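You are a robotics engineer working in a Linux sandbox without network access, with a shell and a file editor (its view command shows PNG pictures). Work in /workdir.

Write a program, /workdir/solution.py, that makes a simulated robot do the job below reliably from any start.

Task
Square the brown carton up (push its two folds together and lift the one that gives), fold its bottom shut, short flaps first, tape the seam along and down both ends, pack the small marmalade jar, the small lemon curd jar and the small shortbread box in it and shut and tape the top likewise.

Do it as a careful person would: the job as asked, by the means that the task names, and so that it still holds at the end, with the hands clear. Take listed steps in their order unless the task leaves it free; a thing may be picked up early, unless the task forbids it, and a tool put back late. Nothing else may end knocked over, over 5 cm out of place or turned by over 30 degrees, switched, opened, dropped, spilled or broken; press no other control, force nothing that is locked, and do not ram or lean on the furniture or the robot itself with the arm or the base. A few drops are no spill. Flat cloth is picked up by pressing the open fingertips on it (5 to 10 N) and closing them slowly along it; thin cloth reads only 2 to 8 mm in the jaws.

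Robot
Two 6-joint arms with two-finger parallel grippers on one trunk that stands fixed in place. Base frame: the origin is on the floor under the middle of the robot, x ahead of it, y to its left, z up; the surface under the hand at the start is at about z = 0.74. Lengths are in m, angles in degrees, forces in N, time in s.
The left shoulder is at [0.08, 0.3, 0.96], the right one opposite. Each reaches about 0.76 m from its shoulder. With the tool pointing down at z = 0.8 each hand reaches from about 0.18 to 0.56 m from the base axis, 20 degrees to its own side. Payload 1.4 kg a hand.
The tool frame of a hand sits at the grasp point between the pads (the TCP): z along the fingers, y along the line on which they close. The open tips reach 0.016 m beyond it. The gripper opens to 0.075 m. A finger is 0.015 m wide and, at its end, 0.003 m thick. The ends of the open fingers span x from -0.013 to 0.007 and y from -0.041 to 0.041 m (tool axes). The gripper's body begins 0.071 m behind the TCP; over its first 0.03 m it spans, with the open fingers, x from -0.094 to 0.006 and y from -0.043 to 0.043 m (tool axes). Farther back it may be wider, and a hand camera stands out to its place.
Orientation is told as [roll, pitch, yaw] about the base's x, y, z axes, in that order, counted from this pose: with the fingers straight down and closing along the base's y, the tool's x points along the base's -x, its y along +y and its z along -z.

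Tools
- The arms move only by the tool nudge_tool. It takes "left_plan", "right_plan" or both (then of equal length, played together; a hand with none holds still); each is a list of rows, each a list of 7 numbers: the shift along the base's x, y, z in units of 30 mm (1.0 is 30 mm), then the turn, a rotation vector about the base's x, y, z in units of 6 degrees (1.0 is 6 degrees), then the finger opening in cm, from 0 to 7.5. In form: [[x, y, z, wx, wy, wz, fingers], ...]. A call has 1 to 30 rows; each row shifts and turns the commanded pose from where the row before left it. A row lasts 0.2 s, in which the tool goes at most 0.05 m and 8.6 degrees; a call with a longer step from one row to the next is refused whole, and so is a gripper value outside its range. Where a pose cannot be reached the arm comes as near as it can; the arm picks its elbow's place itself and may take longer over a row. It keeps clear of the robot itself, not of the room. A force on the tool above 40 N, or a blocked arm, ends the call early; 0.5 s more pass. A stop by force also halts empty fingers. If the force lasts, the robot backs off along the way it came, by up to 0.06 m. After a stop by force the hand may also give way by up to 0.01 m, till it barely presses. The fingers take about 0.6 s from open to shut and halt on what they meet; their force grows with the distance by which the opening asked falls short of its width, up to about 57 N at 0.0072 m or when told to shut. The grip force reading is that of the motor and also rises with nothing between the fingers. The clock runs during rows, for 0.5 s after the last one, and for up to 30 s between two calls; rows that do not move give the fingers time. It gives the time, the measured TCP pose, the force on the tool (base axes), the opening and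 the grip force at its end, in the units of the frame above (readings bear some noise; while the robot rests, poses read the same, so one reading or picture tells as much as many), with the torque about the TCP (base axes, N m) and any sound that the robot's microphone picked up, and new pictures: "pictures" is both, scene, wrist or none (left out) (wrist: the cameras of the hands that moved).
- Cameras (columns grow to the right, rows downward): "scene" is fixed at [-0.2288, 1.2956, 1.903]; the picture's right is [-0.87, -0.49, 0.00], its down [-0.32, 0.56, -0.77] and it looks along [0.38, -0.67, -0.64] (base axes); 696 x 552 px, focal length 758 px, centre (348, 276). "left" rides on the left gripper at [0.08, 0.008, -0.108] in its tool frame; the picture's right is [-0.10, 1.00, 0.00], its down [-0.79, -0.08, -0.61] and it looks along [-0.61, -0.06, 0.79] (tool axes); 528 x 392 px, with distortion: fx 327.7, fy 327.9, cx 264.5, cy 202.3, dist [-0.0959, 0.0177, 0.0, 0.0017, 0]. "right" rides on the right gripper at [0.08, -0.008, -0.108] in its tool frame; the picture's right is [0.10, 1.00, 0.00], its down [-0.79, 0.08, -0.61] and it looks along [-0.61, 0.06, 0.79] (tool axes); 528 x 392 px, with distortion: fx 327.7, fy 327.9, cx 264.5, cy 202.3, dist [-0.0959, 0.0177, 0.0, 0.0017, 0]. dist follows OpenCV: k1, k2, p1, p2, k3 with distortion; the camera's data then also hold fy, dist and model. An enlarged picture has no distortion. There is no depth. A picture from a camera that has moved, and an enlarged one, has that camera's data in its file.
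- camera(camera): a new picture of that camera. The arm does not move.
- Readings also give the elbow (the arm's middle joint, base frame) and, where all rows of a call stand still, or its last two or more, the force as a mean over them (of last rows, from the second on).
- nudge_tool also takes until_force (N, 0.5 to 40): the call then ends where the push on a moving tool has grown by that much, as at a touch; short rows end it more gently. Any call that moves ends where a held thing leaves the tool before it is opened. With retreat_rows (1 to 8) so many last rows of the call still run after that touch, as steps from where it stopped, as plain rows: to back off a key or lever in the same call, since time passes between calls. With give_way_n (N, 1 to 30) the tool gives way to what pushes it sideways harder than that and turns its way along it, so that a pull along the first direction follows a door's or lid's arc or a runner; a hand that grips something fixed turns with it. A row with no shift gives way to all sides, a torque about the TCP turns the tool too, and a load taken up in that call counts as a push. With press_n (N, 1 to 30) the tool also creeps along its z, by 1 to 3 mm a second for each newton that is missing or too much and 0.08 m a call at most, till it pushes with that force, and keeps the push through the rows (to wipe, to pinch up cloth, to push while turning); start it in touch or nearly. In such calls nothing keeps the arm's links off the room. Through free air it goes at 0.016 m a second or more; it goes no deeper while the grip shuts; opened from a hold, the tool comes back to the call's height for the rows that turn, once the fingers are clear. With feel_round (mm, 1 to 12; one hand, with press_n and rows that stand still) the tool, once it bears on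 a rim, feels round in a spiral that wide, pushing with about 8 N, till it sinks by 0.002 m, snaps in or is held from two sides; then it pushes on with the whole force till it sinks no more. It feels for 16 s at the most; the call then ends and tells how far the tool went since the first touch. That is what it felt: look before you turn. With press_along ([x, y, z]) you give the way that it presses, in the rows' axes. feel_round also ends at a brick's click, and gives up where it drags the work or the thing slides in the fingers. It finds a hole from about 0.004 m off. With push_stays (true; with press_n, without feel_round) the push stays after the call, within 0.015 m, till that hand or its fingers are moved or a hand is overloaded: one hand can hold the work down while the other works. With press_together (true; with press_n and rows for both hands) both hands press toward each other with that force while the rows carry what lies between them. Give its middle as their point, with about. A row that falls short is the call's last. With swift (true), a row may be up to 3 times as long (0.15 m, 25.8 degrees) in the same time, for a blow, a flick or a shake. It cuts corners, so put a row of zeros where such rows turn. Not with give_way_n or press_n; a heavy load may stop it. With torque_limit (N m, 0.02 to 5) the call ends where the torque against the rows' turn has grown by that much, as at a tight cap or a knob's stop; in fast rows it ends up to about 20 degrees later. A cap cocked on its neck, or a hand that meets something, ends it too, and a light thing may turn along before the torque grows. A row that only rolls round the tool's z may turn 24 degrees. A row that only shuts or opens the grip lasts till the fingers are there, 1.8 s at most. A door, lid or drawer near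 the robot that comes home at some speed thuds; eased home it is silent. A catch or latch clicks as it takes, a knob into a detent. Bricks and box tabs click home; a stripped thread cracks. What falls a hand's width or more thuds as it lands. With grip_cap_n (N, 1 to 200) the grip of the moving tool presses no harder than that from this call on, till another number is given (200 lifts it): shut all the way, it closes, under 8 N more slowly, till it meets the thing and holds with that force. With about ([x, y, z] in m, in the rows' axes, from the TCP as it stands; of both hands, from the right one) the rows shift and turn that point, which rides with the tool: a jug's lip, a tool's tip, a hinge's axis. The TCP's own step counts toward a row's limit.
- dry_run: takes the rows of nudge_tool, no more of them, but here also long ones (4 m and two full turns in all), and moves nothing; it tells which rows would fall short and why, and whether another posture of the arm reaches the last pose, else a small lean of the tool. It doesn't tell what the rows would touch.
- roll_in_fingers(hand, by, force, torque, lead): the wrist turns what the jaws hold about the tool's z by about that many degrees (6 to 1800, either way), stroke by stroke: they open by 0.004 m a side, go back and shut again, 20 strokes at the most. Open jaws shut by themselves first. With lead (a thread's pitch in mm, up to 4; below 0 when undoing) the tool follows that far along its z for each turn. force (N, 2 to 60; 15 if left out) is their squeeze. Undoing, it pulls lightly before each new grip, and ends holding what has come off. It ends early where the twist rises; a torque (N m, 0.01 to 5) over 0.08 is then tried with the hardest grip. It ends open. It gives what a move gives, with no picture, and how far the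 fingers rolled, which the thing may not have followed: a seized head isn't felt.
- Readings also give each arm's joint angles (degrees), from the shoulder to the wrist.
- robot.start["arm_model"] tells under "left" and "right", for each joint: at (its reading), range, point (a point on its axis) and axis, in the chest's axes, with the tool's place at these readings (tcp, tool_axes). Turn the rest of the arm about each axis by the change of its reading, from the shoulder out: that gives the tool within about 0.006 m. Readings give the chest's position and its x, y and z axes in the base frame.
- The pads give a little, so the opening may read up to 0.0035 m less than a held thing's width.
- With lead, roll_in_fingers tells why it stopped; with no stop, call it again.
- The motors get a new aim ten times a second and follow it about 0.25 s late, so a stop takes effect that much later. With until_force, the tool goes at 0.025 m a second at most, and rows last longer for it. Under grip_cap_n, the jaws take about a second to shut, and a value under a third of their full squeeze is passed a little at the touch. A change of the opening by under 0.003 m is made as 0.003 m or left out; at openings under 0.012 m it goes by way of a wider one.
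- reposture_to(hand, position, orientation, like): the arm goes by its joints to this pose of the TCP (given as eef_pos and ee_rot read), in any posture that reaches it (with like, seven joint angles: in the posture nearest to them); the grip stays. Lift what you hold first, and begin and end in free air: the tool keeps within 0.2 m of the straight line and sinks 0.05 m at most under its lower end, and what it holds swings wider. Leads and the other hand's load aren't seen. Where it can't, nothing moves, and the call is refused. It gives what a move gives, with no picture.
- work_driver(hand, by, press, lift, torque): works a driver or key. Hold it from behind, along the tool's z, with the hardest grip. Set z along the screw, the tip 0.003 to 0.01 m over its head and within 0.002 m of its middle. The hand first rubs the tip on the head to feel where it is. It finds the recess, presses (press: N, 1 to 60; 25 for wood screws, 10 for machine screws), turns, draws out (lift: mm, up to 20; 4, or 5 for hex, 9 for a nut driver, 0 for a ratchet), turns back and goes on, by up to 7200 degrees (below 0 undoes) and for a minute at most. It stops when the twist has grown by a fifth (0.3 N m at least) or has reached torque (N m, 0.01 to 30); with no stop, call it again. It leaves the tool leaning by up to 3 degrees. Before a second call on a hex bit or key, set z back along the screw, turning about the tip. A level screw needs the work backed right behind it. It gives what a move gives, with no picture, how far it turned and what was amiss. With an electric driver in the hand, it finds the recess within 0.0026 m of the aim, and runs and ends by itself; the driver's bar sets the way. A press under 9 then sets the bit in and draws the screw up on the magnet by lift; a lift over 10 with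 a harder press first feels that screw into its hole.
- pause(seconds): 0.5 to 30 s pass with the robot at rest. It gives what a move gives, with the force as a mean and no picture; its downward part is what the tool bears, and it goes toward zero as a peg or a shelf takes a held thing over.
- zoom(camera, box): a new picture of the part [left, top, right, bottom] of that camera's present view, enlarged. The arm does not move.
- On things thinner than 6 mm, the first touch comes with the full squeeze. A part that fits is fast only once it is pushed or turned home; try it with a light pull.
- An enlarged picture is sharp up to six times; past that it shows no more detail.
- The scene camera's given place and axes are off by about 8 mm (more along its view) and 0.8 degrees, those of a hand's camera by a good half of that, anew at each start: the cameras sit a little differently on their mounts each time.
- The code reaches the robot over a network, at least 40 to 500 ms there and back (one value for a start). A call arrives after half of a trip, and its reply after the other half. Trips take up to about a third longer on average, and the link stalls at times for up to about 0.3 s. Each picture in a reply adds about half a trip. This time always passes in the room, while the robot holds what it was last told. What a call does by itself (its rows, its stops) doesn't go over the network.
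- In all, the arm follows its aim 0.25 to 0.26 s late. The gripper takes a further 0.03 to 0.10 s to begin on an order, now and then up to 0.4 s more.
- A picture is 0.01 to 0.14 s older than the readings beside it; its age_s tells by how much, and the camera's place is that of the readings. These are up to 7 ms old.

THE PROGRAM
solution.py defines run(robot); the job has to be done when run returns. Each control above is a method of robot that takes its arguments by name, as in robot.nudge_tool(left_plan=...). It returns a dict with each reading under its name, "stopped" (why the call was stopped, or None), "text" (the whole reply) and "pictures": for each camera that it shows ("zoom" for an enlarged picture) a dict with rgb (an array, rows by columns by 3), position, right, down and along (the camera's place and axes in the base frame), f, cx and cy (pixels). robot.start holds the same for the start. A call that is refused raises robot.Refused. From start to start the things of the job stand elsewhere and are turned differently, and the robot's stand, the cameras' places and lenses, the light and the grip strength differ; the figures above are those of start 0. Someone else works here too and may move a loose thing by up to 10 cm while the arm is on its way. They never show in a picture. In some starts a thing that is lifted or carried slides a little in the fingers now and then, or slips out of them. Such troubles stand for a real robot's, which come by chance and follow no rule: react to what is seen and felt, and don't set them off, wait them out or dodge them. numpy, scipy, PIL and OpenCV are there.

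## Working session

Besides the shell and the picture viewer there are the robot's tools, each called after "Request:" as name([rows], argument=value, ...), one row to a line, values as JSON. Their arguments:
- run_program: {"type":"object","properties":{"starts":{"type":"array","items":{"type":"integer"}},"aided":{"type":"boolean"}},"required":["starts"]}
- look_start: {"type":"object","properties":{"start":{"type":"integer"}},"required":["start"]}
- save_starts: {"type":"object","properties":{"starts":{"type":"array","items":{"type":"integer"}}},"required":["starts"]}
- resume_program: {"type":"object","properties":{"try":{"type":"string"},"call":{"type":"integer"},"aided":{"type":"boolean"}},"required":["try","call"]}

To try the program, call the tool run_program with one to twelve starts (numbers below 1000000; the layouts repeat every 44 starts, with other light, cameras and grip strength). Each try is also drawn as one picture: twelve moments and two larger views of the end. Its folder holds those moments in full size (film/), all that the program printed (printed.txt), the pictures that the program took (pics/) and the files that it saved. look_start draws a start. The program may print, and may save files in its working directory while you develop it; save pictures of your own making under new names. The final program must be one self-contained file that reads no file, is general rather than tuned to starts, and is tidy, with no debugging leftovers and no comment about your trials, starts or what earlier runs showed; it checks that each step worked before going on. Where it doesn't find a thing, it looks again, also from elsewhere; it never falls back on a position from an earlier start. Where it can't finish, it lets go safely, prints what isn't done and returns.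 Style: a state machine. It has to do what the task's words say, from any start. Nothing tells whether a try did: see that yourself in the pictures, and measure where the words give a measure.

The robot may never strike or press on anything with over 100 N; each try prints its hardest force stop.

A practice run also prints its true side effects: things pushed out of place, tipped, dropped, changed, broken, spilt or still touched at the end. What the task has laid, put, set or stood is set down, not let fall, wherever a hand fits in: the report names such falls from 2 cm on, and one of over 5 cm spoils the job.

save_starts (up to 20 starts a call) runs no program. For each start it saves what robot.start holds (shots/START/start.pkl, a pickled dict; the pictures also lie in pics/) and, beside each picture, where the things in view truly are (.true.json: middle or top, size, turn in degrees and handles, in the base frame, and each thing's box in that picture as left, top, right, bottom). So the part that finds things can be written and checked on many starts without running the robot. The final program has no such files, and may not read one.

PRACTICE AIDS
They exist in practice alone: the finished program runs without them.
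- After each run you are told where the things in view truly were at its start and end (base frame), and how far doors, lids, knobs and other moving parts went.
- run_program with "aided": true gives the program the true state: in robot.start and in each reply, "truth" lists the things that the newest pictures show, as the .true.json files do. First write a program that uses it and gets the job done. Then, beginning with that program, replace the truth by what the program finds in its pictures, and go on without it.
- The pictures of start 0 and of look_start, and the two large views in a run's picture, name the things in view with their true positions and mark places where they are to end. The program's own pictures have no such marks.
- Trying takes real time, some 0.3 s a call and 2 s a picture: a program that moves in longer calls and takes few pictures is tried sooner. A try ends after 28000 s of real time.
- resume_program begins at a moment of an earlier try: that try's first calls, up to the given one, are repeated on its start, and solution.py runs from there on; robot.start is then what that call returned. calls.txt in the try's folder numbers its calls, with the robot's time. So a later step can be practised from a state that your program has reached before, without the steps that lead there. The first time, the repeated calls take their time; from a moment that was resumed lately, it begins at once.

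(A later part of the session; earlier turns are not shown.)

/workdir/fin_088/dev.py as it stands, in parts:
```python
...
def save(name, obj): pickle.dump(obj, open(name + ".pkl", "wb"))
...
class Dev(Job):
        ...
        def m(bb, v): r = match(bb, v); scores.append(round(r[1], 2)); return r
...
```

Request:
run_program(starts=[49,55,63,75])

```text
start 49: the program ran to its end; ended at 201 s after 141 calls; force stops 0; side effects: none; picture: runs/089_start49/film.png
truly, at the start (base frame, m): brown carton middle [0.409, 0.027, 0.742], turned -108.0 degrees; small marmalade jar middle [0.412, 0.291, 0.771], turned 4.0 degrees; brown carton inside top [0.371, 0.039, 0.813], turned -108.0 degrees; small lemon curd jar middle [0.606, 0.209, 0.771], turned -21.0 degrees; small shortbread box middle [0.539, -0.32, 0.76], turned 8.0 degrees; brown carton back bottom flap middle [0.289, -0.081, 0.751], turned to 0.0 degrees (shut 90.0, open 0.0); brown carton back wall middle [0.366, -0.106, 0.751], turned to 178.0 degrees (shut 90.0, open 0.0); brown carton left bottom flap middle [0.344, 0.08, 0.748], turned to 0.0 degrees (shut 90.0, open 0.0); brown carton front bottom flap middle [0.331, 0.052, 0.742], turned to 0.0 degrees (shut 90.0, open 0.0); brown carton back top flap middle [0.444, -0.13, 0.751], turned to 0.0 degrees (shut 90.0, open 0.0); brown carton left wall middle [0.418, 0.056, 0.748], turned to 2.0 degrees (shut 90.0, open 0.0); brown carton front top flap middle [0.486, 0.003, 0.742], turned to 0.0 degrees (shut 90.0, open 0.0); brown carton left top flap middle [0.491, 0.033, 0.748], turned to 0.0 degrees (shut 90.0, open 0.0)
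truly, at the end (base frame, m): brown carton middle [0.409, 0.027, 0.742], turned -108.0 degrees; small marmalade jar middle [0.412, 0.291, 0.771], turned 4.0 degrees; brown carton inside top [0.371, 0.039, 0.813], turned -108.0 degrees; small lemon curd jar middle [0.606, 0.209, 0.771], turned -21.0 degrees; small shortbread box middle [0.539, -0.32, 0.76], turned 8.0 degrees; brown carton right wall middle [0.357, -0.135, 0.744], turned to 2.0 degrees (shut 90.0, open 0.0); brown carton right bottom flap middle [0.283, -0.111, 0.744], turned to -0.0 degrees (shut 90.0, open 0.0); brown carton right top flap middle [0.431, -0.158, 0.744], turned to -0.0 degrees (shut 90.0, open 0.0); brown carton back wall middle [0.366, -0.106, 0.751], turned to 178.0 degrees (shut 90.0, open 0.0); brown carton back bottom flap middle [0.289, -0.081, 0.751], turned to 0.0 degrees (shut 90.0, open 0.0); brown carton back top flap middle [0.444, -0.13, 0.751], turned to 0.0 degrees (shut 90.0, open 0.0); red tape gun middle [0.585, -0.449, 0.769], turned 1.0 degrees; brown carton left bottom flap middle [0.344, 0.08, 0.748], turned to 0.0 degrees (shut 90.0, open 0.0); brown carton front bottom flap middle [0.331, 0.052, 0.742], turned to 0.0 degrees (shut 90.0, open 0.0); brown carton left wall middle [0.418, 0.056, 0.748], turned to 2.0 degrees (shut 90.0, open 0.0)
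truly, parts that move: brown carton back bottom flap turns from 90 (shut) to 0 (open) degrees: 0 at the start, 0 to 0 on the way, 0 at the end; brown carton back wall turns from 90 (shut) to 0 (open) degrees: 178 at the start, 178 to 178 on the way, 178 at the end; brown carton left bottom flap turns from 90 (shut) to 0 (open) degrees: 0 at the start, 0 to 0 on the way, 0 at the end; brown carton front bottom flap turns from 90 (shut) to 0 (open) degrees: 0 at the start, 0 to 0 on the way, 0 at the end; brown carton back top flap turns from 90 (shut) to 0 (open) degrees: 0 at the start, 0 to 0 on the way, 0 at the end; brown carton left wall turns from 90 (shut) to 0 (open) degrees: 2 at the start, 2 to 2 on the way, 2 at the end; brown carton front top flap turns from 90 (shut) to 0 (open) degrees: 0 at the start, 0 to 0 on the way, 0 at the end; brown carton left top flap turns from 90 (shut) to 0 (open) degrees: 0 at the start, 0 to 0 on the way, 0 at the end
survey: the carton is not seen
survey: the carton is not seen
survey: the table is not seen
survey: the table is not seen
survey: the carton is not seen
Not done: square the carton up; shut and tape the bottom; pack the shortbread box; pack the lemon curd jar; pack the marmalade jar; shut and tape the top

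start 55: the program ran to its end; ended at 932 s after 527 calls; force stops 0; side effects: none; picture: runs/089_start55/film.png
truly, at the start (base frame, m): brown carton middle [0.394, 0.125, 0.742], turned -54.0 degrees; small marmalade jar middle [0.345, 0.339, 0.771], turned 153.0 degrees; brown carton inside top [0.362, 0.102, 0.813], turned -54.0 degrees; small lemon curd jar middle [0.45, 0.312, 0.771], turned -79.0 degrees; small shortbread box middle [0.413, -0.202, 0.76], turned 2.0 degrees; brown carton left top flap middle [0.438, 0.195, 0.748], turned to 0.0 degrees (shut 90.0, open 0.0); brown carton front bottom flap middle [0.328, 0.077, 0.742], turned to 0.0 degrees (shut 90.0, open 0.0); brown carton left wall middle [0.376, 0.149, 0.748], turned to 2.0 degrees (shut 90.0, open 0.0); brown carton back bottom flap middle [0.411, -0.036, 0.751], turned to 0.0 degrees (shut 90.0, open 0.0); brown carton left bottom flap middle [0.313, 0.103, 0.748], turned to 0.0 degrees (shut 90.0, open 0.0); brown carton front top flap middle [0.459, 0.173, 0.742], turned to 0.0 degrees (shut 90.0, open 0.0); brown carton back wall middle [0.476, 0.012, 0.751], turned to 178.0 degrees (shut 90.0, open 0.0); brown carton back top flap middle [0.542, 0.06, 0.751], turned to 0.0 degrees (shut 90.0, open 0.0); red tape gun middle [0.398, -0.358, 0.769], turned 6.0 degrees
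truly, at the end (base frame, m): brown carton middle [0.45, -0.024, 0.787], turned -68.0 degrees; red tape gun middle [0.397, -0.356, 0.769], turned 7.0 degrees; brown carton right wall middle [0.419, -0.143, 0.787], turned to 92.4 degrees (shut 90.0, open 0.0); brown carton back top flap middle [0.347, -0.059, 0.833], turned to 90.2 degrees (shut 90.0, open 0.0); brown carton back wall middle [0.314, -0.072, 0.787], turned to 87.6 degrees (shut 90.0, open 0.0); brown carton left wall middle [0.344, 0.047, 0.787], turned to 92.4 degrees (shut 90.0, open 0.0); brown carton front top flap middle [0.416, -0.037, 0.833], turned to 90.3 degrees (shut 90.0, open 0.0); brown carton left top flap middle [0.356, 0.013, 0.829], turned to 90.0 degrees (shut 90.0, open 0.0)
truly, parts that move: brown carton left top flap turns from 90 (shut) to 0 (open) degrees: 0 at the start, 0 to 106.5 on the way, 90 at the end; brown carton front bottom flap turns from 90 (shut) to 0 (open) degrees: 0 at the start, -1.5 to 90.4 on the way, 90 at the end; brown carton left wall turns from 90 (shut) to 0 (open) degrees: 2 at the start, 2 to 135 on the way, 92.4 at the end; brown carton back bottom flap turns from 90 (shut) to 0 (open) degrees: 0 at the start, -15 to 90.3 on the way, 90 at the end; brown carton left bottom flap turns from 90 (shut) to 0 (open) degrees: 0 at the start, 0 to 168.5 on the way, 89.7 at the end; brown carton front top flap turns from 90 (shut) to 0 (open) degrees: 0 at the start, -1.2 to 90.4 on the way, 90.3 at the end; brown carton back wall turns from 90 (shut) to 0 (open) degrees: 178 at the start, 45 to 178 on the way, 87.6 at the end; brown carton back top flap turns from 90 (shut) to 0 (open) degrees: 0 at the start, -15.5 to 90.2 on the way, 90.2 at the end
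Done.

start 63: the program ran to its end; ended at 1195 s after 634 calls; force stops 0; side effects: gr carton back top is still touched; gr carton front top is still touched; picture: runs/089_start63/film.png
truly, at the start (base frame, m): brown carton middle [0.388, 0.148, 0.742], turned -102.0 degrees; small marmalade jar middle [0.229, 0.238, 0.771], turned 144.0 degrees; brown carton inside top [0.349, 0.156, 0.813], turned -102.0 degrees; small lemon curd jar middle [0.42, 0.381, 0.771], turned 175.0 degrees; small shortbread box middle [0.263, -0.132, 0.76], turned 28.0 degrees; brown carton back bottom flap middle [0.28, 0.028, 0.751], turned to 0.0 degrees (shut 90.0, open 0.0); brown carton back wall middle [0.359, 0.011, 0.751], turned to 178.0 degrees (shut 90.0, open 0.0); brown carton left bottom flap middle [0.318, 0.194, 0.748], turned to 0.0 degrees (shut 90.0, open 0.0); brown carton back top flap middle [0.439, -0.005, 0.751], turned to 0.0 degrees (shut 90.0, open 0.0); brown carton front bottom flap middle [0.308, 0.165, 0.742], turned to 0.0 degrees (shut 90.0, open 0.0); brown carton left wall middle [0.394, 0.178, 0.748], turned to 2.0 degrees (shut 90.0, open 0.0); brown carton front top flap middle [0.467, 0.132, 0.742], turned to 0.0 degrees (shut 90.0, open 0.0); brown carton left top flap middle [0.47, 0.162, 0.748], turned to 0.0 degrees (shut 90.0, open 0.0); red tape gun middle [0.437, -0.366, 0.769], turned 9.0 degrees; carton leaflet middle [0.705, -0.037, 0.873], turned -91.0 degrees
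truly, at the end (base frame, m): brown carton middle [0.328, -0.063, 0.787], turned 110.0 degrees; small marmalade jar middle [0.357, -0.056, 0.774], turned 79.0 degrees; small lemon curd jar middle [0.386, -0.107, 0.778], turned -166.0 degrees; small shortbread box middle [0.429, -0.067, 0.767], turned 110.0 degrees; brown carton right top flap middle [0.373, 0.026, 0.83], turned to 88.8 degrees (shut 90.0, open 0.0); brown carton front top flap middle [0.338, -0.059, 0.867], turned to 17.5 degrees (shut 90.0, open 0.0); brown carton back top flap middle [0.438, -0.02, 0.858], turned to 46.1 degrees (shut 90.0, open 0.0); brown carton front bottom flap middle [0.361, -0.051, 0.742], turned to 90.0 degrees (shut 90.0, open 0.0); brown carton right wall middle [0.36, 0.059, 0.787], turned to 88.6 degrees (shut 90.0, open 0.0); brown carton left top flap middle [0.417, -0.099, 0.832], turned to 85.1 degrees (shut 90.0, open 0.0); brown carton left wall middle [0.43, -0.133, 0.787], turned to 88.6 degrees (shut 90.0, open 0.0); brown carton back wall middle [0.462, -0.011, 0.787], turned to 91.4 degrees (shut 90.0, open 0.0); brown carton right bottom flap middle [0.373, 0.026, 0.745], turned to 89.7 degrees (shut 90.0, open 0.0); red tape gun middle [0.373, -0.424, 0.769], turned 68.0 degrees; carton leaflet middle [0.705, -0.037, 0.873], turned -91.0 degrees
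truly, parts that move: brown carton back bottom flap turns from 90 (shut) to 0 (open) degrees: 0 at the start, -19.7 to 90.4 on the way, 90 at the end; brown carton back wall turns from 90 (shut) to 0 (open) degrees: 178 at the start, 45 to 178 on the way, 91.4 at the end; brown carton left bottom flap turns from 90 (shut) to 0 (open) degrees: 0 at the start, 0 to 169.6 on the way, 89.7 at the end; brown carton back top flap turns from 90 (shut) to 0 (open) degrees: 0 at the start, -9.9 to 46.1 on the way, 46.1 at the end; brown carton front bottom flap turns from 90 (shut) to 0 (open) degrees: 0 at the start, -1.5 to 90.4 on the way, 90 at the end; brown carton left wall turns from 90 (shut) to 0 (open) degrees: 2 at the start, 2 to 135 on the way, 88.6 at the end; brown carton front top flap turns from 90 (shut) to 0 (open) degrees: 0 at the start, -13.1 to 21.2 on the way, 17.5 at the end; brown carton left top flap turns from 90 (shut) to 0 (open) degrees: 0 at the start, 0 to 106.6 on the way, 85.1 at the end
fold_long: the front flap does not go down
fold_long: the front flap does not go down
tape: the roller is not on the carton's top
tape: the roller is not on the carton's top
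tape: the roller is not on the carton's top
fold_long: the front flap does not go down
fold_long: the front flap does not go down
fold_long: the front flap does not go down
fold_long: the front flap does not go down
stopped in fold_long

start 75: the program ran to its end; ended at 1000 s after 569 calls; force stops 1, the hardest at 44 N; side effects: none; picture: runs/089_start75/film.png
truly, at the start (base frame, m): brown carton middle [0.352, -0.046, 0.742], turned -93.0 degrees; small marmalade jar middle [0.389, 0.181, 0.771], turned 90.0 degrees; brown carton inside top [0.313, -0.044, 0.813], turned -93.0 degrees; small lemon curd jar middle [0.298, 0.232, 0.771], turned -176.0 degrees; small shortbread box middle [0.355, -0.345, 0.76], turned 178.0 degrees; brown carton back wall middle [0.346, -0.186, 0.751], turned to 178.0 degrees (shut 90.0, open 0.0); brown carton back bottom flap middle [0.264, -0.182, 0.751], turned to 0.0 degrees (shut 90.0, open 0.0); brown carton right wall middle [0.344, -0.216, 0.744], turned to 2.0 degrees (shut 90.0, open 0.0); brown carton right bottom flap middle [0.267, -0.212, 0.744], turned to -0.0 degrees (shut 90.0, open 0.0); brown carton left bottom flap middle [0.276, -0.012, 0.748], turned to 0.0 degrees (shut 90.0, open 0.0); brown carton left wall middle [0.354, -0.016, 0.748], turned to 2.0 degrees (shut 90.0, open 0.0); brown carton front bottom flap middle [0.271, -0.042, 0.742], turned to 0.0 degrees (shut 90.0, open 0.0); brown carton back top flap middle [0.427, -0.19, 0.751], turned to 0.0 degrees (shut 90.0, open 0.0); brown carton right top flap middle [0.422, -0.22, 0.744], turned to -0.0 degrees (shut 90.0, open 0.0); brown carton front top flap middle [0.433, -0.05, 0.742], turned to 0.0 degrees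 (shut 90.0, open 0.0); brown carton left top flap middle [0.431, -0.02, 0.748], turned to 0.0 degrees (shut 90.0, open 0.0)
truly, at the end (base frame, m): brown carton middle [0.455, -0.025, 0.787], turned -68.0 degrees; red tape gun middle [0.358, -0.519, 0.769], turned 12.0 degrees; brown carton right wall middle [0.425, -0.145, 0.787], turned to 91.2 degrees (shut 90.0, open 0.0); brown carton back top flap middle [0.353, -0.062, 0.833], turned to 90.3 degrees (shut 90.0, open 0.0); brown carton back wall middle [0.32, -0.075, 0.787], turned to 88.8 degrees (shut 90.0, open 0.0); brown carton front top flap middle [0.421, -0.038, 0.833], turned to 90.3 degrees (shut 90.0, open 0.0); brown carton left wall middle [0.349, 0.045, 0.787], turned to 91.2 degrees (shut 90.0, open 0.0); brown carton left top flap middle [0.362, 0.011, 0.829], turned to 90.0 degrees (shut 90.0, open 0.0)
truly, parts that move: brown carton back wall turns from 90 (shut) to 0 (open) degrees: 178 at the start, 45 to 178 on the way, 88.8 at the end; brown carton back bottom flap turns from 90 (shut) to 0 (open) degrees: 0 at the start, -21.8 to 90.3 on the way, 90 at the end; brown carton right wall turns from 90 (shut) to 0 (open) degrees: 2 at the start, 2 to 135 on the way, 91.2 at the end; brown carton right bottom flap turns from 90 (shut) to 0 (open) degrees: -0 at the start, -0 to 118.6 on the way, 89.7 at the end; brown carton left bottom flap turns from 90 (shut) to 0 (open) degrees: 0 at the start, 0 to 170.3 on the way, 89.7 at the end; brown carton left wall turns from 90 (shut) to 0 (open) degrees: 2 at the start, 2 to 135 on the way, 91.2 at the end; brown carton front bottom flap turns from 90 (shut) to 0 (open) degrees: 0 at the start, -1.5 to 90.4 on the way, 90 at the end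; brown carton back top flap turns from 90 (shut) to 0 (open) degrees: 0 at the start, -10.1 to 90.4 on the way, 90.3 at the end
make_room: stopped in row 1 (left hand): the force on the tool passed its limit at 44 N (the readings are from after the stop)
make_room: the lemon curd jar has been moved
fold_long: the front flap does not go down
Done.
```

```bash
cd /workdir && ls runs/089_start49/pics | head -30; cat fin/c_views.py; sed -n 95,135p fin/f_bench.py
```

```text
000_left.json
000_left.png
000_right.json
000_right.png
000_scene.json
000_scene.png
002_left.json
002_left.png
003_right.json
003_right.png
006_left.json
006_left.png
007_right.json
007_right.png
009_left.json
009_left.png
010_right.json
010_right.png
013_left.json
013_left.png
014_right.json
014_right.png
016_left.json
016_left.png
017_right.json
017_right.png
020_left.json
020_left.png
021_right.json
021_right.png


# ---------------------------------------------------------------- the hands' cameras

# Where the left hand's camera stands, what it looks at and how it is rolled; the right hand's are mirrored.
SURVEY = (((0.22, 0.25, 1.10), (0.31, 0.39), 0), ((0.20, 0.31, 1.12), (0.50, 0.33), 0), ((0.26, 0.35, 1.00), (0.60, 0.02), -20),
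          ((0.30, 0.37, 1.08), (0.55, 0.08), 35), ((0.33, 0.30, 1.06), (0.62, 0.05), 75), ((0.19, 0.24, 1.13), (0.50, 0.0), 0),
          ((0.24, 0.22, 1.00), (0.68, 0.0), 15), ((0.30, 0.17, 1.04), (0.65, 0.0), -75), ((0.25, 0.12, 1.05), (0.62, 0.15), -35),
          ((0.22, 0.13, 1.10), (0.34, -0.01), 0))

# The joints' zero errors: their mean and their spread. The shoulder's and the elbow's go with the wrist's, the tool's point being about right.
ZERO_ERROR = vec(-0.2, 0.2, -0.45, 0, 0, 0)
ZERO_SPREAD = np.array([[0.13, 0, 0, -0.16, 0.7, 0], [0, 0.13, 0, 1.02, 0, 0], [0, 0, 0.13, -1.2, 0, 0], *(2 * np.eye(6)[3:])])
MOUNT_SPREAD = vec(0.003, 0.003, 0.005, 0.35, 0.35, 0.35)
JOINT_SCATTER = vec(0.07, 0.05, 0.05, 0.05, 0.16, 0.06)

# The lowest and the highest hues of each colour, how softly it ends, and how much a pixel of another colour speaks against it.
COLOURS = {"table": ((-0.045, -0.07), (0.035, 0.06), 0.02, -1), "card": ((0.13, -0.9), (0.62, -0.08), 0.06, -1),
           "green": ((-2, -2), (-0.13, 0.3), 0.08, -1), "printed green": ((-2, -2), (-0.1, 0.3), 0.08, -0.3),
           "orange": ((0.22, -2), (2, 0.1), 0.08, -1), "marmalade": ((0.3, -2), (2, 0.1), 0.08, -0.2),
           "yellow": ((0.03, -3), (0.4, -0.2), 0.06, -1), "curd": ((0.0, -3), (0.35, -0.35), 0.06, -0.2),
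           "red": ((0.4, -0.45), (3, 0.3), 0.1, -1), "amber": ((0.22, -3), (1.0, -0.15), 0.1, -1)}


class View:
    """A picture from a hand's camera, freed of distortion, with where it was taken and which part of it the arms leave free."""

    def __init__(self, arm, other, shot):
        self.arm = arm
        self.lens = np.array([[shot["f"], 0, shot["cx"] - 0.5], [0, shot.get("fy", shot["f"]), shot["cy"] - 0.5], [0, 0, 1]])
        self.rgb = cv2.undistort(shot["rgb"], self.lens, np.array(shot.get("dist", [0] * 5), float))
        read = arm.joints(camera_pose(shot) @ inv(arm.mount))
        self.q = read + arm.slack(read)
        self.locate()
        self.maps, self.free = {}, np.ones(self.rgb.shape[:2], np.uint8)
        for centres, radii in (arm.balls(self.q + arm.offset), other.balls()):
            depths = (centres - self.pose[:3, 3]) @ self.pose[:3, 2]
            for centre, pixel, radius, depth in zip(centres, self.project(centres), radii, depths):
                size = shot["f"] * (radius + 0.003) * norm(centre - self.pose[:3, 3]) / depth ** 2
                if depth > 2.2 * radius and size < 150:
                    cv2.circle(self.free, (int(pixel[0]), int(pixel[1])), int(size), 0, -1)
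        self.free[230:] = cv2.erode(self.free, np.ones((1, 25)))[230:]
        self.free[-60:] = 0

    def locate(self):
        self.pose = tool_pose(self.arm.hand, self.q + self.arm.offset) @ self.arm.mount @ self.arm.mount_error

    def project(self, points):
        """Pixel places of points in the base frame."""
        p = (points - self.pose[:3, 3]) @ self.pose[:3, :3]
        return p[..., :2] / np.maximum(p[..., 2:], 0.01) * self.lens.diagonal()[:2] + self.lens[:2, 2]

    def rays(self, pixels):
        """Directions through pixels, in the camera's axes."""
        return np.concatenate([(pixels - self.lens[:2, 2]) / self.lens.diagonal()[:2], np.ones_like(pixels[..., :1])], -1)

    def sample(self, image, points):
        """What an image of this picture's size holds where the points are seen; zero where they are not."""
        return cv2.remap(np.float32(image), np.float32(self.project(points)), None, cv2.INTER_NEAREST)

    def hues(self):
        """Red against green and blue against green, the table's tint taken off."""
        light = np.log(cv2.GaussianBlur(np.float32(self.rgb), None, 0.8) + 4)
        return light[..., [0, 2]] - light[..., [1]] - self.arm.tint

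    def evidence(self, colour):
        """For each pixel, from -1 to 1, how much it speaks for a colour or for an edge."""
        if colour not in self.maps:
            if colour == "edge":
                light = np.log(cv2.GaussianBlur(np.float32(self.rgb), None, 1.0) + 10)
                score = np.tanh(norm(np.gradient(light, axis=(0, 1)), axis=0).max(-1) / 0.05) - 0.3
            elif colour == "no table":
                score = -self.evidence("table")
            else:
                low, high, soft, least = COLOURS[colour]
                hues = self.hues()
                score = np.clip(np.minimum(hues - low, high - hues).min(-1) / soft, least, 1)
            self.maps[colour] = np.float32(score * self.free)
        return self.maps[colour]


def shared_spots(views):
    """Spots that several pictures show: for each sighting its picture, its spot and its ray."""
    rays, looks = [], []
    for view in views:
        found, look = cv2.SIFT_create(900, contrastThreshold=0.02).detectAndCompute(cv2.cvtColor(view.rgb, cv2.COLOR_RGB2GRAY), view.free)
        rays.append(view.rays(np.reshape([k.pt for k in found], (-1, 2)) - 0.25))
        looks.append(np.sqrt(look / look.sum(1, keepdims=True)) if found else [])
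    first, links = np.cumsum([0] + [len(r) for r in rays]), []
    for i, j in itertools.combinations([i for i, r in enumerate(rays) if len(r) > 9], 2):
        gap = np.sqrt(np.maximum(2 - 2 * looks[i] @ looks[j].T, 0))
        best, nearest = gap.argmin(1), np.partition(gap, 1, axis=1)
        a = np.flatnonzero((nearest[:, 0] < 0.8 * nearest[:, 1]) & (gap.argmin(0)[best] == np.arange(len(gap))))
        normals = np.cross(views[j].pose[:3, 3] - views[i].pose[:3, 3], rays[i][a] @ views[i].pose[:3, :3].T)
        a = a[np.abs((normals * (rays[j][best[a]] @ views[j].pose[:3, :3].T)).sum(1)) < 0.22 * norm(normals, axis=1)]
        fits = cv2.findEssentialMat(rays[i][a, :2], rays[j][best[a], :2], np.eye(3), cv2.RANSAC, 0.999, 0.0036)[1] if len(a) > 7 else None
        if fits is not None and fits.sum() > 7 and fits.mean() > 0.4:
            links += [(first[i] + k, first[j] + best[k]) for k in a[fits[:, 0] > 0]]
    if len(links) < 200:
        raise Trouble("the pictures have too little in common")
    spot = connected_components(coo_matrix((np.ones(len(links)), np.transpose(links)), (first[-1],) * 2), False)[1]
    picture = np.repeat(np.arange(len(views)), np.diff(first))
    seen = np.zeros((spot.max() + 1, len(views)))
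    np.add.at(seen, (spot, picture), 1)
    keep = ((seen.sum(1) > 1) & (seen.max(1) == 1))[spot]
    return picture[keep], np.unique(spot[keep], return_inverse=True)[1], np.vstack(rays)[keep]


def calibrate(arms, views):
    """Find the joints' zero errors and the cameras' mounting errors that make all the pictures agree. Gives the spots' places."""
    picture, spot, rays = shared_spots(views)
    read, n = [view.q for view in views], 24 + 6 * len(views)

    def cameras(errors):
        """The cameras' poses with these errors (in units of their spread), and how each error shifts and turns them."""
        motion = np.zeros((len(views), 6, n))
        for k, view in enumerate(views):
            arm, own = view.arm, np.arange(6) + 12 * HANDS.index(view.arm.hand)
            mount, scatter = errors[own + 6] * MOUNT_SPREAD, np.arange(6) + 24 + 6 * k
            arm.offset, arm.mount_error = ZERO_ERROR + ZERO_SPREAD @ errors[own], pose(mount[:3], from_rotvec(mount[3:]))
            view.q = read[k] + JOINT_SCATTER * errors[scatter]
            view.locate()
            _, points, axes = arm_frames(arm.hand, view.q + arm.offset)
            by_joint = np.radians(np.vstack([np.cross(axes, view.pose[:3, 3] - points).T, axes.T]))
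            by_mount = np.kron(np.diag([1, math.radians(1)]), view.pose[:3, :3])
            motion[k][:, np.r_[own, own + 6, scatter]] = np.hstack([by_joint @ ZERO_SPREAD, by_mount * MOUNT_SPREAD, by_joint * JOINT_SCATTER])
        return np.array([view.pose for view in views]), motion

    def per_spot(values):
        return (coo_matrix((np.ones(len(spot)), (spot, np.arange(len(spot))))) @ values.reshape(len(spot), -1)).reshape(-1, *values.shape[1:])

    errors = np.zeros(n)
    for tolerance in np.array([30, 15, 8, 4, 2, 1.5, 1, 1, 1]) / 330:
        C, motion = cameras(errors)
        R, eye = C[picture, :3, :3], C[picture, :3, 3]
        if tolerance > 1.9 / 330:
            along = (R @ rays[..., None]) / norm(rays, axis=1)[:, None, None]
            across = np.eye(3) * 1.00001 - along @ along.transpose(0, 2, 1)
            points = np.linalg.solve(per_spot(across), per_spot(across @ eye[..., None] + 1e-5 * along))[..., 0]
        for points_only in (True, False):
            reach = points[spot] - eye
            p = (reach[:, None] @ R)[:, 0]
            z = np.maximum(p[:, 2:], 0.05)
            off = p[:, :2] / z - rays[:, :2]
            weight = ((p[:, 2] > 0.05) / np.hypot(tolerance, norm(off, axis=1)))[:, None, None]
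            by_point = weight * (R[..., :2] - R[..., 2:] * (p[:, :2] / z)[:, None]).transpose(0, 2, 1) / z[..., None]
            by_error = np.concatenate([-by_point, np.cross(by_point, reach[:, None])], 2) @ motion[picture]
            J = np.concatenate([by_error, weight * off[..., None]], 2)
            pull = per_spot(by_point.transpose(0, 2, 1) @ J)
            shift = np.linalg.solve(per_spot(by_point.transpose(0, 2, 1) @ by_point) + 10 * np.eye(3), pull)
            H = np.tensordot(J, J, [(0, 1)] * 2) - np.tensordot(pull, shift, [(0, 1)] * 2)
            step = np.zeros(n) if points_only else -np.linalg.solve(H[:n, :n] + np.eye(n), H[:n, n] + errors)
            errors, points = errors + step, points - shift @ np.r_[step, 1]
    cameras(errors)
    log("calibrate", len(off), (np.median(norm(off, axis=1)) * 330).round(2), [a.offset.round(1).tolist() for a in arms.values()])
    if np.median(norm(off, axis=1)) > 1.5 / 330:
        raise Trouble("the pictures do not agree")
    return points[per_spot(1.0 * (norm(off, axis=1) < 1.5 / 330)) > 2]
        allowed = self.on_top(GRID, 0.1 if thing is self.leaflet else 0.04) & (distance_to(self.obstacles(thing), GRID + EZ * (TABLE + 0.005)) > 0.012)
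        if thing.pose is not None:
            allowed &= norm(GRID - thing.pose[:3, 3] * LEVEL, axis=-1) < within
        T, share = thing.search(views, allowed, 42 if thing is self.leaflet else thing.period // 2)
        if share < thing.least_share or not self.on_top(T[:3, 3], 0.015):
            return False
        alike = [T @ pose(0 * EZ, rot(EZ, turn)) for turn in range(0, 360, thing.period)]
        thing.pose = T if thing.pose is None else min(alike, key=lambda U: apart(U, thing.pose)[1])
        return True

    def find(self, thing, views, hands):
        """Find a thing where it should be, else near there, else anywhere from other places."""
        T, share = thing.refine(views, thing.pose)
        if share > thing.least_share + 0.1 and apart(T, thing.pose)[0] < 0.025:
            thing.pose = T
        elif not (self.search(thing, self.look(thing.pose[:3, 3], hands, (65, 55)), 0.2) or self.search(thing, self.survey_views())):
            raise Trouble(f"the {thing.name} is not seen")

    def orient_flat(self, views):
        """Tell the flat carton's ends apart by the dark slits between the flaps of its upper layer."""
        def darkness(T):
            patch = apply(T, [[(x, y, 0.011) for x in np.arange(-0.045, -0.014, 0.001)] for y in np.r_[-0.11:-0.05:0.004, 0.054:0.114:0.004]])
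            lines = np.vstack([v.sample(v.rgb[..., 0], patch)[v.sample(v.free, patch).min(1) > 0] for v in views] + [np.ones((1, 31))])
            return (1 - lines.min(1) / np.median(lines, 1)).mean()

        self.flat.pose = max((self.flat.pose @ pose(0 * EZ, rot(EZ, turn)) for turn in (0, 180)), key=darkness)

    def see_flat(self):
        self.find(self.flat, self.look(self.flat.pose[:3, 3], HANDS, (50,)), HANDS)

    def see_box(self):
        """Find the squared carton with the free hands' cameras; where it is not as expected, try other places and postures."""
        box, hands = self.box, self.free_hands()
        expected = box.numbers()
        views = self.look(box.middle(), hands)
        score = box.match(views)
        if score[1] < 0.75 or norm(box.place[:2] - expected[:2]) > 0.04:
            views += self.look(box.middle(), hands, (60, 33))
            near, found = (box.match(views), box.lying, box.numbers()), []
            for box.lying, turn in itertools.product((box.lying, not box.lying), range(0, 360, 45)):
                numbers, score = fit(views, box.shape, expected + turn * np.eye(8)[2], (0.04, 0.04, 15, 0, 0, 0, 0, 0))
```

```bash
cd /workdir && for s in 55 63 75; do echo "--- $s"; grep -E "^==|TROUBLE" runs/089_start$s/log.txt | awk '{printf "%s ", ($1=="==")? $2" "$5";" : "\n  "$0"\n"}' | cut -c1-1500; echo; done; grep -v "^   c" runs/089_start49/log.txt | cut -c1-250
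```

```text
--- 55
c0 survey; c31 make_room; c42 make_room; c52 make_room; c63 drag_flat; c75 square_up; c99 stand_up; c110 fold_left; c120 crease_left; c129 fold_right; c143 fold_long; c159 take_gun; c167 tape; c187 take_stock; c190 steer; c198 steer; c206 steer; c214 steer; c222 take_gun; c233 tape; c252 inspect_seam; c255 steer; c263 roll_over; c271 stand_up; c285 pack; c304 pack; c323 pack; c342 fold_left; c360 crease_left; c371 fold_right; c387 fold_long; c403 take_gun; c411 tape; c431 take_stock; c434 steer; c442 steer; c450 steer; c458 steer; c466 steer; c474 take_gun; c485 tape; c506 inspect_seam; c509 return_gun; c525 None; end ; 

--- 63
c0 survey; c31 make_room; c43 make_room; c55 make_room; c67 drag_flat; c79 square_up; c102 stand_up; c112 fold_left; c121 crease_left; c129 fold_right; c141 fold_long; 
  !! TROUBLE fold_long the front flap does not go down ['fold_long:1725', 'fold_front:1716']
 c148 take_stock; c151 fold_right; c169 fold_long; 
  !! TROUBLE fold_long the front flap does not go down ['fold_long:1725', 'fold_front:1716']
 c178 take_stock; c181 fold_right; c189 fold_long; c207 take_gun; c216 tape; 
  !! TROUBLE tape the roller is not on the carton's top ['tape:1789']
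 c232 take_stock; c234 take_gun; c241 tape; 
  !! TROUBLE tape the roller is not on the carton's top ['tape:1789']
 c257 take_stock; c259 take_gun; c266 tape; 
  !! TROUBLE tape the roller is not on the carton's top ['tape:1789']
 c287 take_stock; c290 fold_right; c307 fold_long; c324 take_gun; c333 tape; c353 take_stock; c356 steer; c364 steer; c372 steer; c380 take_gun; c392 tape; c410 inspect_seam; c413 steer; c421 roll_over; c429 stand_up; c443 pack; c462 pack; c481 pack; c497 fold_left; c513 crease_left; c521 fold_right; c537 fold_long; 
  !! TROUBLE fold_long the front flap does not go down ['fold_long:1725', 'fold_front:1716']
 c547 take_stock; c550 fold_right; c568 fold_long; 
  !! TROUBLE fold_long the front flap does not go down ['fold_long:1725', 'fold_front:1716']
 c578 take_stock; c581 fold_right; c599 fold_long; 
  !! TROUBLE fold_long the front flap does not go down ['fold_long:1725', 'fold_front:1716']
 c608 take_stock; c611 fold_right; c629 fold_long; 
  !! TROUBLE fold_long the front flap does not go down ['fold_long:1725', 'fold_front:1716']
 end ; 

--- 75
c0 survey; c31 make_room; c43 make_room; 
  !! TROUBLE make_room stopped in row 1 (left hand): the force on the tool passed its limit at 44 N (the readings are from after the stop) ['make_room:1481', 'shift:1279', 'lift:1484', 'lift:1235']
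 c50 make_room; 
  !! TROUBLE make_room the lemon curd jar has been moved ['make_room:1481', 'shift:1279', 'lift:1484', 'lift:1230']
 c56 make_room; c68 make_room; c79 make_room; c90 push_leaflet; c97 drag_flat; c110 square_up; c134 stand_up; c144 fold_left; c154 crease_left; c163 fold_right; c178 fold_long; 
  !! TROUBLE fold_long the front flap does not go down ['fold_long:1725', 'fold_front:1716']
 c185 take_stock; c188 fold_right; c205 fold_long; c222 take_gun; c231 tape; c250 take_stock; c253 steer; c261 steer; c269 steer; c277 take_gun; c289 tape; c307 inspect_seam; c310 steer; c318 roll_over; c328 stand_up; c342 pack; c352 pack; c370 pack; c387 pack; c404 fold_left; c422 crease_left; c434 fold_right; c449 fold_long; c466 take_gun; c475 tape; c493 take_stock; c496 steer; c504 steer; c512 steer; c520 take_gun; c531 tape; c550 inspect_seam; c553 return_gun; c567 None; end ; 

== c0 t0 real0 survey
calibrate 2810 0.29 [[1.5, -2.3, 2.3, -4.9, 3.2, 5.9], [-0.7, 1.0, -1.2, 1.4, -0.5, 0.0]]
!! TROUBLE survey the carton is not seen ['survey:1410']
== c32 t44 real85 survey
calibrate 393 0.15 [[1.5, -2.5, 2.6, -5.2, 3.7, 5.3], [-0.6, 1.0, -1.4, 1.5, -0.7, 0.6]]
!! TROUBLE survey the carton is not seen ['survey:1410']
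== c43 t66 real123 survey
calibrate 2466 0.29 [[1.5, -2.4, 2.6, -5.2, 3.2, 5.7], [-0.7, 0.9, -1.2, 1.3, -0.5, -0.0]]
!! TROUBLE survey the table is not seen ['survey:1407', 'find_table:1140']
== c75 t109 real187 survey
calibrate 2444 0.31 [[1.4, -2.3, 2.4, -5.0, 3.1, 5.8], [-0.7, 0.9, -1.2, 1.3, -0.4, -0.1]]
!! TROUBLE survey the table is not seen ['survey:1407', 'find_table:1140']
== c107 t152 real246 survey
calibrate 2645 0.28 [[1.5, -2.2, 2.2, -4.7, 3.1, 6.1], [-0.7, 1.0, -1.3, 1.5, -0.3, -0.1]]
!! TROUBLE survey the carton is not seen ['survey:1410']
== end 313
```

```bash
cd /workdir && python3 - <<'EOF'
from PIL import Image
import glob
fs=sorted(glob.glob('runs/089_start49/pics/0[0-3]*_*t.png'))[2:14]
W=Image.new('RGB',(1400,780))
for i,f in enumerate(fs):
    W.paste(Image.open(f).resize((350,260)),((i%4)*350,(i//4)*260))
W.save('/tmp/m.png'); print(fs)
EOF
cat tools/load.py; sed -n 1,136p fin/d_things.py
```

```text
['runs/089_start49/pics/002_left.png', 'runs/089_start49/pics/003_right.png', 'runs/089_start49/pics/006_left.png', 'runs/089_start49/pics/007_right.png', 'runs/089_start49/pics/009_left.png', 'runs/089_start49/pics/010_right.png', 'runs/089_start49/pics/013_left.png', 'runs/089_start49/pics/014_right.png', 'runs/089_start49/pics/016_left.png', 'runs/089_start49/pics/017_right.png', 'runs/089_start49/pics/020_left.png', 'runs/089_start49/pics/021_right.png']
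import glob,pickle,sys,os,time,json
src=''.join(open(f).read() for f in sorted(glob.glob('/workdir/fin/[a-z]_*.py')))
exec(compile(src,'fin','exec'),globals())
np.set_printoptions(precision=3,suppress=True,linewidth=200); cv2.setNumThreads(1)
def log(*a): print(*a)
def mm(v): return np.round(np.asarray(v)*1000).astype(int)
sys.path.insert(0,'/workdir/tools')
from mont import mont
def survey(n,run='069',cal=True):
    d=glob.glob(f'/workdir/runs/{run}_start{n}')[0]; D=pickle.load(open(d+'/survey.pkl','rb')); start=pickle.load(open(f'/workdir/shots/{n}/start.pkl','rb'))
    arms={h:Arm(h,start) for h in HANDS}; V=[]
    fs=sorted(f for f in glob.glob(d+'/pics/*.png') if '/000_' not in f)
    V+=[View(arms[h],arms[OTHER[h]],start['pictures'][h]) for h in HANDS]
    for k in range(0,len(D['data']),2):
        for h,way,c in D['data'][k:k+2]: arms[h].way=way; arms[h].q=arms[h].joints(camera_pose(c)@inv(arms[h].mount))
        for (h,way,c),f in zip(D['data'][k:k+2],fs[k:k+2]):
            assert h in f; V.append(View(arms[h],arms[OTHER[h]],dict(c,rgb=cv2.imread(f)[...,::-1].copy())))
    pts=None
    if cal:
        f=f'/tmp/cal{run}_{n}.pkl'
        if cal=='new' or not os.path.exists(f):
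            pts=calibrate(arms,V); pickle.dump((pts,[v.q for v in V],{h:(a.offset,a.mount_error) for h,a in arms.items()}),open(f,'wb'))
        pts,qs,c=pickle.load(open(f,'rb'))
        for h in HANDS: arms[h].offset,arms[h].mount_error=c[h]
        for v,q in zip(V,qs): v.q=q; v.locate()
    return arms,V,D['truth'],pts
def fr(t): return on_table(*t['centre'][:2],t.get('yaw',0))
def tint(arms,V):
    for a in arms.values():
        P=GRID[60:120,80:240]+EZ*TABLE
        H=np.vstack([v.sample(v.hues(),P)[v.sample(v.free,P)>0] for v in V if v.arm is a]); a.tint=a.tint+np.median(H[np.abs(H).max(1)<.15],0)
def true_poses(tr,n):
    c=tr.get('brown carton') or [t for f in glob.glob(f'/workdir/shots/{n}/pics/*.true.json') for t in json.load(open(f))['things'] if t['name']=='brown carton']
    if isinstance(c,list): c=c[0] if c else None
    a,b=np.array(tr['brown carton left wall']['centre']),np.array(tr['brown carton back wall']['centre']); u=unit((b-a)*LEVEL)
    C=(a+b)/2+u*.015
    return {'carton':on_table(C[0],C[1],azimuth(u)),'gun':fr(tr['red tape gun']),'short':fr(tr['small shortbread box']),'marm':fr(tr['small marmalade jar']),'lemon':fr(tr['small lemon curd jar'])}
def draw(v,parts):
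    im=v.rgb.copy()
    for c,_ in parts: cv2.polylines(im,[outline(v.project(c))],True,(0,255,255),1,cv2.LINE_AA,shift=3)
    return im
import types
_m=types.ModuleType('sol'); sys.modules['sol']=_m
for _c in (Arm,Thing,Box,View): setattr(_m,_c.__name__,_c)
def views(run,lo=0,hi=9999):
    """the Views of a dev run, by call number"""
    d=f'/workdir/runs/{run}'; S=pickle.load(open(d+'/shots.pkl','rb')); fs=sorted((f for f in glob.glob(d+'/pics/*.png') if '/000_' not in f and 'zoom' not in f and 'scene' not in f),key=lambda f:int(os.path.basename(f).split('_')[0]))[-len(S):]
    out={}
    for (n,h,P,K,q,free,tint_),f in zip(S,fs):
        if not lo<=n<=hi: continue
        assert h in f; v=View.__new__(View); v.rgb=cv2.undistort(cv2.imread(f)[...,::-1].copy(),K,np.array([-0.0959,0.0177,0,0.0017,0]) if 0 else np.array(_dist(f),float))
        v.pose,v.lens,v.q,v.maps,v.n,v.hand=P,K,q,{},n,h; v.free=np.unpackbits(free).reshape(v.rgb.shape[:2]); v.arm=types.SimpleNamespace(tint=tint_,hand=h); out[n]=v
    return out
def _dist(f):
    j=json.load(open(f[:-4]+'.json')); return j.get('dist') or j['camera']['dist']
def job(run,call):
    class R: Refused=KeyError
    r=R(); r.start=pickle.load(open('/workdir/shots/1/start.pkl','rb')); J=Job(r); J.__dict__.update(pickle.load(open(f'/workdir/runs/{run}/st_{call}.pkl','rb'))); return J
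def boxat(run,call): return pickle.load(open(f'/workdir/runs/{run}/box_{call}.pkl','rb'))
def show(ims,cols=3,scale=.85): mont([cv2.resize(i,None,fx=scale,fy=scale) for i in ims],cols,'/workdir/view/m.png')
def flatten(v,T,xs=(-.16,.16),ys=(-.08,.08),res=.0007):
    """the top of a box with frame T, ends folded out, as seen in view v"""
    X,Y=np.meshgrid(np.arange(*xs,res),np.arange(ys[1],ys[0],-res)); e=LONG+.003
    P=np.stack([np.clip(X,-e,e),Y,.002-np.maximum(np.abs(X)-e,0)],-1)
    return cv2.remap(v.rgb,np.float32(v.project(apply(T,P))),None,cv2.INTER_CUBIC)
def plot(X,title,xr,yr,w=660,h=200):
    im=np.full((h,w,3),255,np.uint8); f=lambda x,y:(int((x-xr[0])/(xr[1]-xr[0])*w),int((yr[1]-y)/(yr[1]-yr[0])*h))
    for y in np.linspace(*yr,5): cv2.line(im,f(xr[0],y),f(xr[1],y),(200,200,200))
    for x in range(0,int(xr[1]),100): cv2.line(im,f(x,yr[0]),f(x,yr[1]),(220,220,220))
    for k,c in zip(range(1,X.shape[1]),((255,0,0),(0,160,0),(0,0,255),(200,0,200),(0,180,180),(0,0,0))):
        for a,b in zip(X,X[1:]): cv2.line(im,f(a[0],a[k]),f(b[0],b[k]),c,1,cv2.LINE_AA)
    cv2.putText(im,title,(5,15),0,.5,(0,0,0),1); return im


# ---------------------------------------------------------------- finding things

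CELL = 0.005
GRID = np.stack(np.meshgrid(np.arange(0.0, 1.0, CELL), np.arange(-0.8, 0.8, CELL), [0.0], indexing="ij"), -1)[:, :, 0]


def cuboid(low, high):
    return np.array(list(itertools.product(*zip(low, high))), float)


def drum(x, y, radius, low, high):
    return np.array([vec(x, y, z) + radius * heading(a) for a in range(0, 360, 20) for z in (low, high)])


def outline(pixels):
    return cv2.convexHull(np.int32(np.round(pixels * 8)))


def agreement(views, parts):
    """How well the pictures bear out convex parts (corners and a colour each): a score, and the share of them that fits."""
    score = fitting = seen = 0
    middles = np.array([corners.mean(0) for corners, _ in parts])
    for view in views:
        pixels = [view.project(corners) for corners, _ in parts]
        low = np.maximum(np.vstack(pixels).min(0) - 2, 0).astype(int)
        high = np.minimum(np.vstack(pixels).max(0) + 3, view.free.shape[::-1]).astype(int)
        if (high - low).min() < 3:
            continue
        window, drawn = np.s_[low[1]:high[1], low[0]:high[0]], np.zeros((high - low)[::-1], np.uint8)
        for i in np.argsort(-norm(middles - view.pose[:3, 3], axis=1)).tolist():
            cv2.fillConvexPoly(drawn, outline(pixels[i] - low), i + 1, shift=3)
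        for colour in {colour for _, colour in parts}:
            inside = cv2.LUT(drawn, np.uint8([0] + [c == colour for _, c in parts] + [0] * (255 - len(parts)))) & view.free[window]
            count = cv2.countNonZero(inside)
            fitting, seen = fitting + count * cv2.mean(view.evidence(colour)[window], inside)[0], seen + count
        border = cv2.morphologyEx(drawn, cv2.MORPH_GRADIENT, np.uint8([[0, 1, 0], [1, 1, 1], [0, 1, 0]]))
        score += cv2.countNonZero(border) * cv2.mean(view.evidence("edge")[window], border)[0]
    return score + fitting, fitting / (seen + 100)


def fit(views, shape, guess, steps):
    """The numbers, from `guess` on, for which the pictures best bear out shape(numbers), and how well they do."""
    best, found = agreement(views, shape(guess)), np.array(guess, float)
    moves = [d * sign for d in np.diag(steps) if d.any() for sign in (1, -1)]
    for scale in (1, 0.5, 0.25, 0.12, 0.06):
        for _ in range(12):
            before = found
            for d in moves + [None]:
                trial = 2 * found - before if d is None else found + scale * d
                score = agreement(views, shape(trial))
                if score[0] > best[0]:
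                    best, found = score, trial
            if found is before:
                break
    return found, best


def from_above(views, colour, height):
    """A map of the table: how much the pictures speak for a colour at this height over each place."""
    points = GRID + EZ * (TABLE + height)
    return sum(v.sample(v.evidence(colour), points) for v in views) / (sum(v.sample(v.free, points) for v in views) + 0.3)


class Thing:
    """A rigid thing: its coloured parts, its bulk, the turn after which it looks the same and, once it is found, its pose."""

    def __init__(self, name, parts, bulk, period, least_share, hand=None, widths=None, weight=0.0):
        self.name, self.parts, self.bulk, self.period, self.least_share = name, parts, bulk, period, least_share
        self.hand, self.widths, self.weight = hand, widths, weight
        self.pose, self.balls = None, []
        for low, high in np.array(bulk, float):
            counts = np.ceil((high - low) / 0.04)
            cell = (high - low) / counts
            self.balls += [(*(low + (index + vec(0.5, 0.5, 0.5)) * cell), 0.36 * norm(cell)) for index in np.ndindex(*counts.astype(int))]
        self.balls = np.array(self.balls)

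    def blocks(self, T=None):
        return [block(self.pose if T is None else T, low, high) for low, high in self.bulk]

    def refine(self, views, T):
        """The pose near T that the pictures bear out best, and the share of the thing that fits there."""
        def moved(change):
            return shifted(T, vec(*change[:2], 0)) @ pose(0 * EZ, rot(EZ, change[2]))

        corners = apply(T, np.vstack([corners for corners, _ in self.parts]))[None]
        best = sorted(views, key=lambda v: -v.sample(v.free, corners).mean() / apart(v.pose, T)[0])[:6]
        steps = (0.012, 0.012, 6 if self.period > 90 else 0)
        change, score = fit(best, lambda c: [(apply(moved(c), corners), colour) for corners, colour in self.parts], (0, 0, 0), steps)
        return moved(change), score[1]

    def search(self, views, allowed, most_turn):
        """The likeliest pose with its middle in the allowed part of the map, and the share of the thing that fits there."""
        maps, best = [from_above(views, colour, corners[:, 2].max()) for corners, colour in self.parts], (-np.inf,)
        for turn in range(-most_turn, most_turn, 6) if self.period > 90 else [0]:
            drawn = np.zeros((111, 111), np.uint8)
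            for i, (corners, _) in enumerate(self.parts):
                cv2.fillConvexPoly(drawn, outline((corners @ rot(EZ, turn).T)[:, 1::-1] / CELL + 55), i + 1, shift=3)
            around = np.float32(cv2.dilate(drawn, np.ones((9, 9))) > 0) - (cv2.dilate(drawn, np.ones((5, 5))) > 0)
            score = sum(cv2.filter2D(m, -1, np.float32(drawn == i + 1)) for i, m in enumerate(maps))
            score = np.where(allowed, score - 0.5 * cv2.filter2D(np.maximum(maps[-1], 0), -1, around), -np.inf)
            best = max(best, (score.max(), *GRID.reshape(-1, 3)[score.argmax(), :2], turn))
        return self.refine(views, on_table(*best[1:]))


def jar(name, filling, lid):
    parts = [(drum(0, 0, 0.024, 0.003, 0.04), filling), (drum(0, 0, 0.0205, 0.05, 0.062), lid)]
    return Thing(name, parts, [((-0.024, -0.024, 0), (0.024, 0.024, 0.062))], 30, 0.1, "left", (0.037, 0.048), 1.2)


def shortbread():
    low, high = (-0.055, -0.025, 0), (0.055, 0.025, 0.04)
    parts = [(cuboid(low, high), "green"), (cuboid((*low[:2], 0.04), high), "printed green")]
    return Thing("shortbread box", parts, [(low, high)], 180, 0.1, "right", (0.044, 0.055), 1.0)


def tape_gun():
    """Its x runs from the handle to the roller."""
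    parts = [(cuboid((-0.1535, -0.028, 0.013), (-0.025, -0.004, 0.045)), "red"), (drum(0.0365, 0.0095, 0.053, 0.005, 0.053), "amber"),
             (drum(0.0365, 0.0095, 0.036, 0.053, 0.055), "red")]
    bulk = [((-0.154, -0.03, 0.01), (-0.02, -0.002, 0.047)), ((-0.017, -0.045, 0), (0.09, 0.063, 0.058)), ((0.09, -0.063, 0), (0.154, -0.01, 0.058))]
    return Thing("tape gun", parts, bulk, 360, 0.45, "right", (0.018, 0.026), 4.5)


def flat_carton():
    """Its x runs from the fold under the short wall to the fold under the long one."""
    low, high = (-0.172, -0.1165, 0), (0.172, 0.1165, 0.011)
    return Thing("carton", [(cuboid(low, high), "card")], [(low, high)], 180, 0.6)


def leaflet():
    """It is known by the line where its foot meets the table; its x points the way it leans."""
    parts = [(cuboid((-0.025, -0.23, 0), (0, 0.23, 0)), "table"), (cuboid((0, -0.21, 0), (0.025, 0.21, 0)), "no table")]
    parts += [(cuboid((0, 0.212 * s, 0), (0.012, 0.23 * s, 0)), "table") for s in (1, -1)]
    return Thing("leaflet", parts, [((0.6 * z, -0.215, z), (0.2, 0.215, z + 0.03)) for z in np.arange(0, 0.27, 0.03)], 360, 0.3)
```

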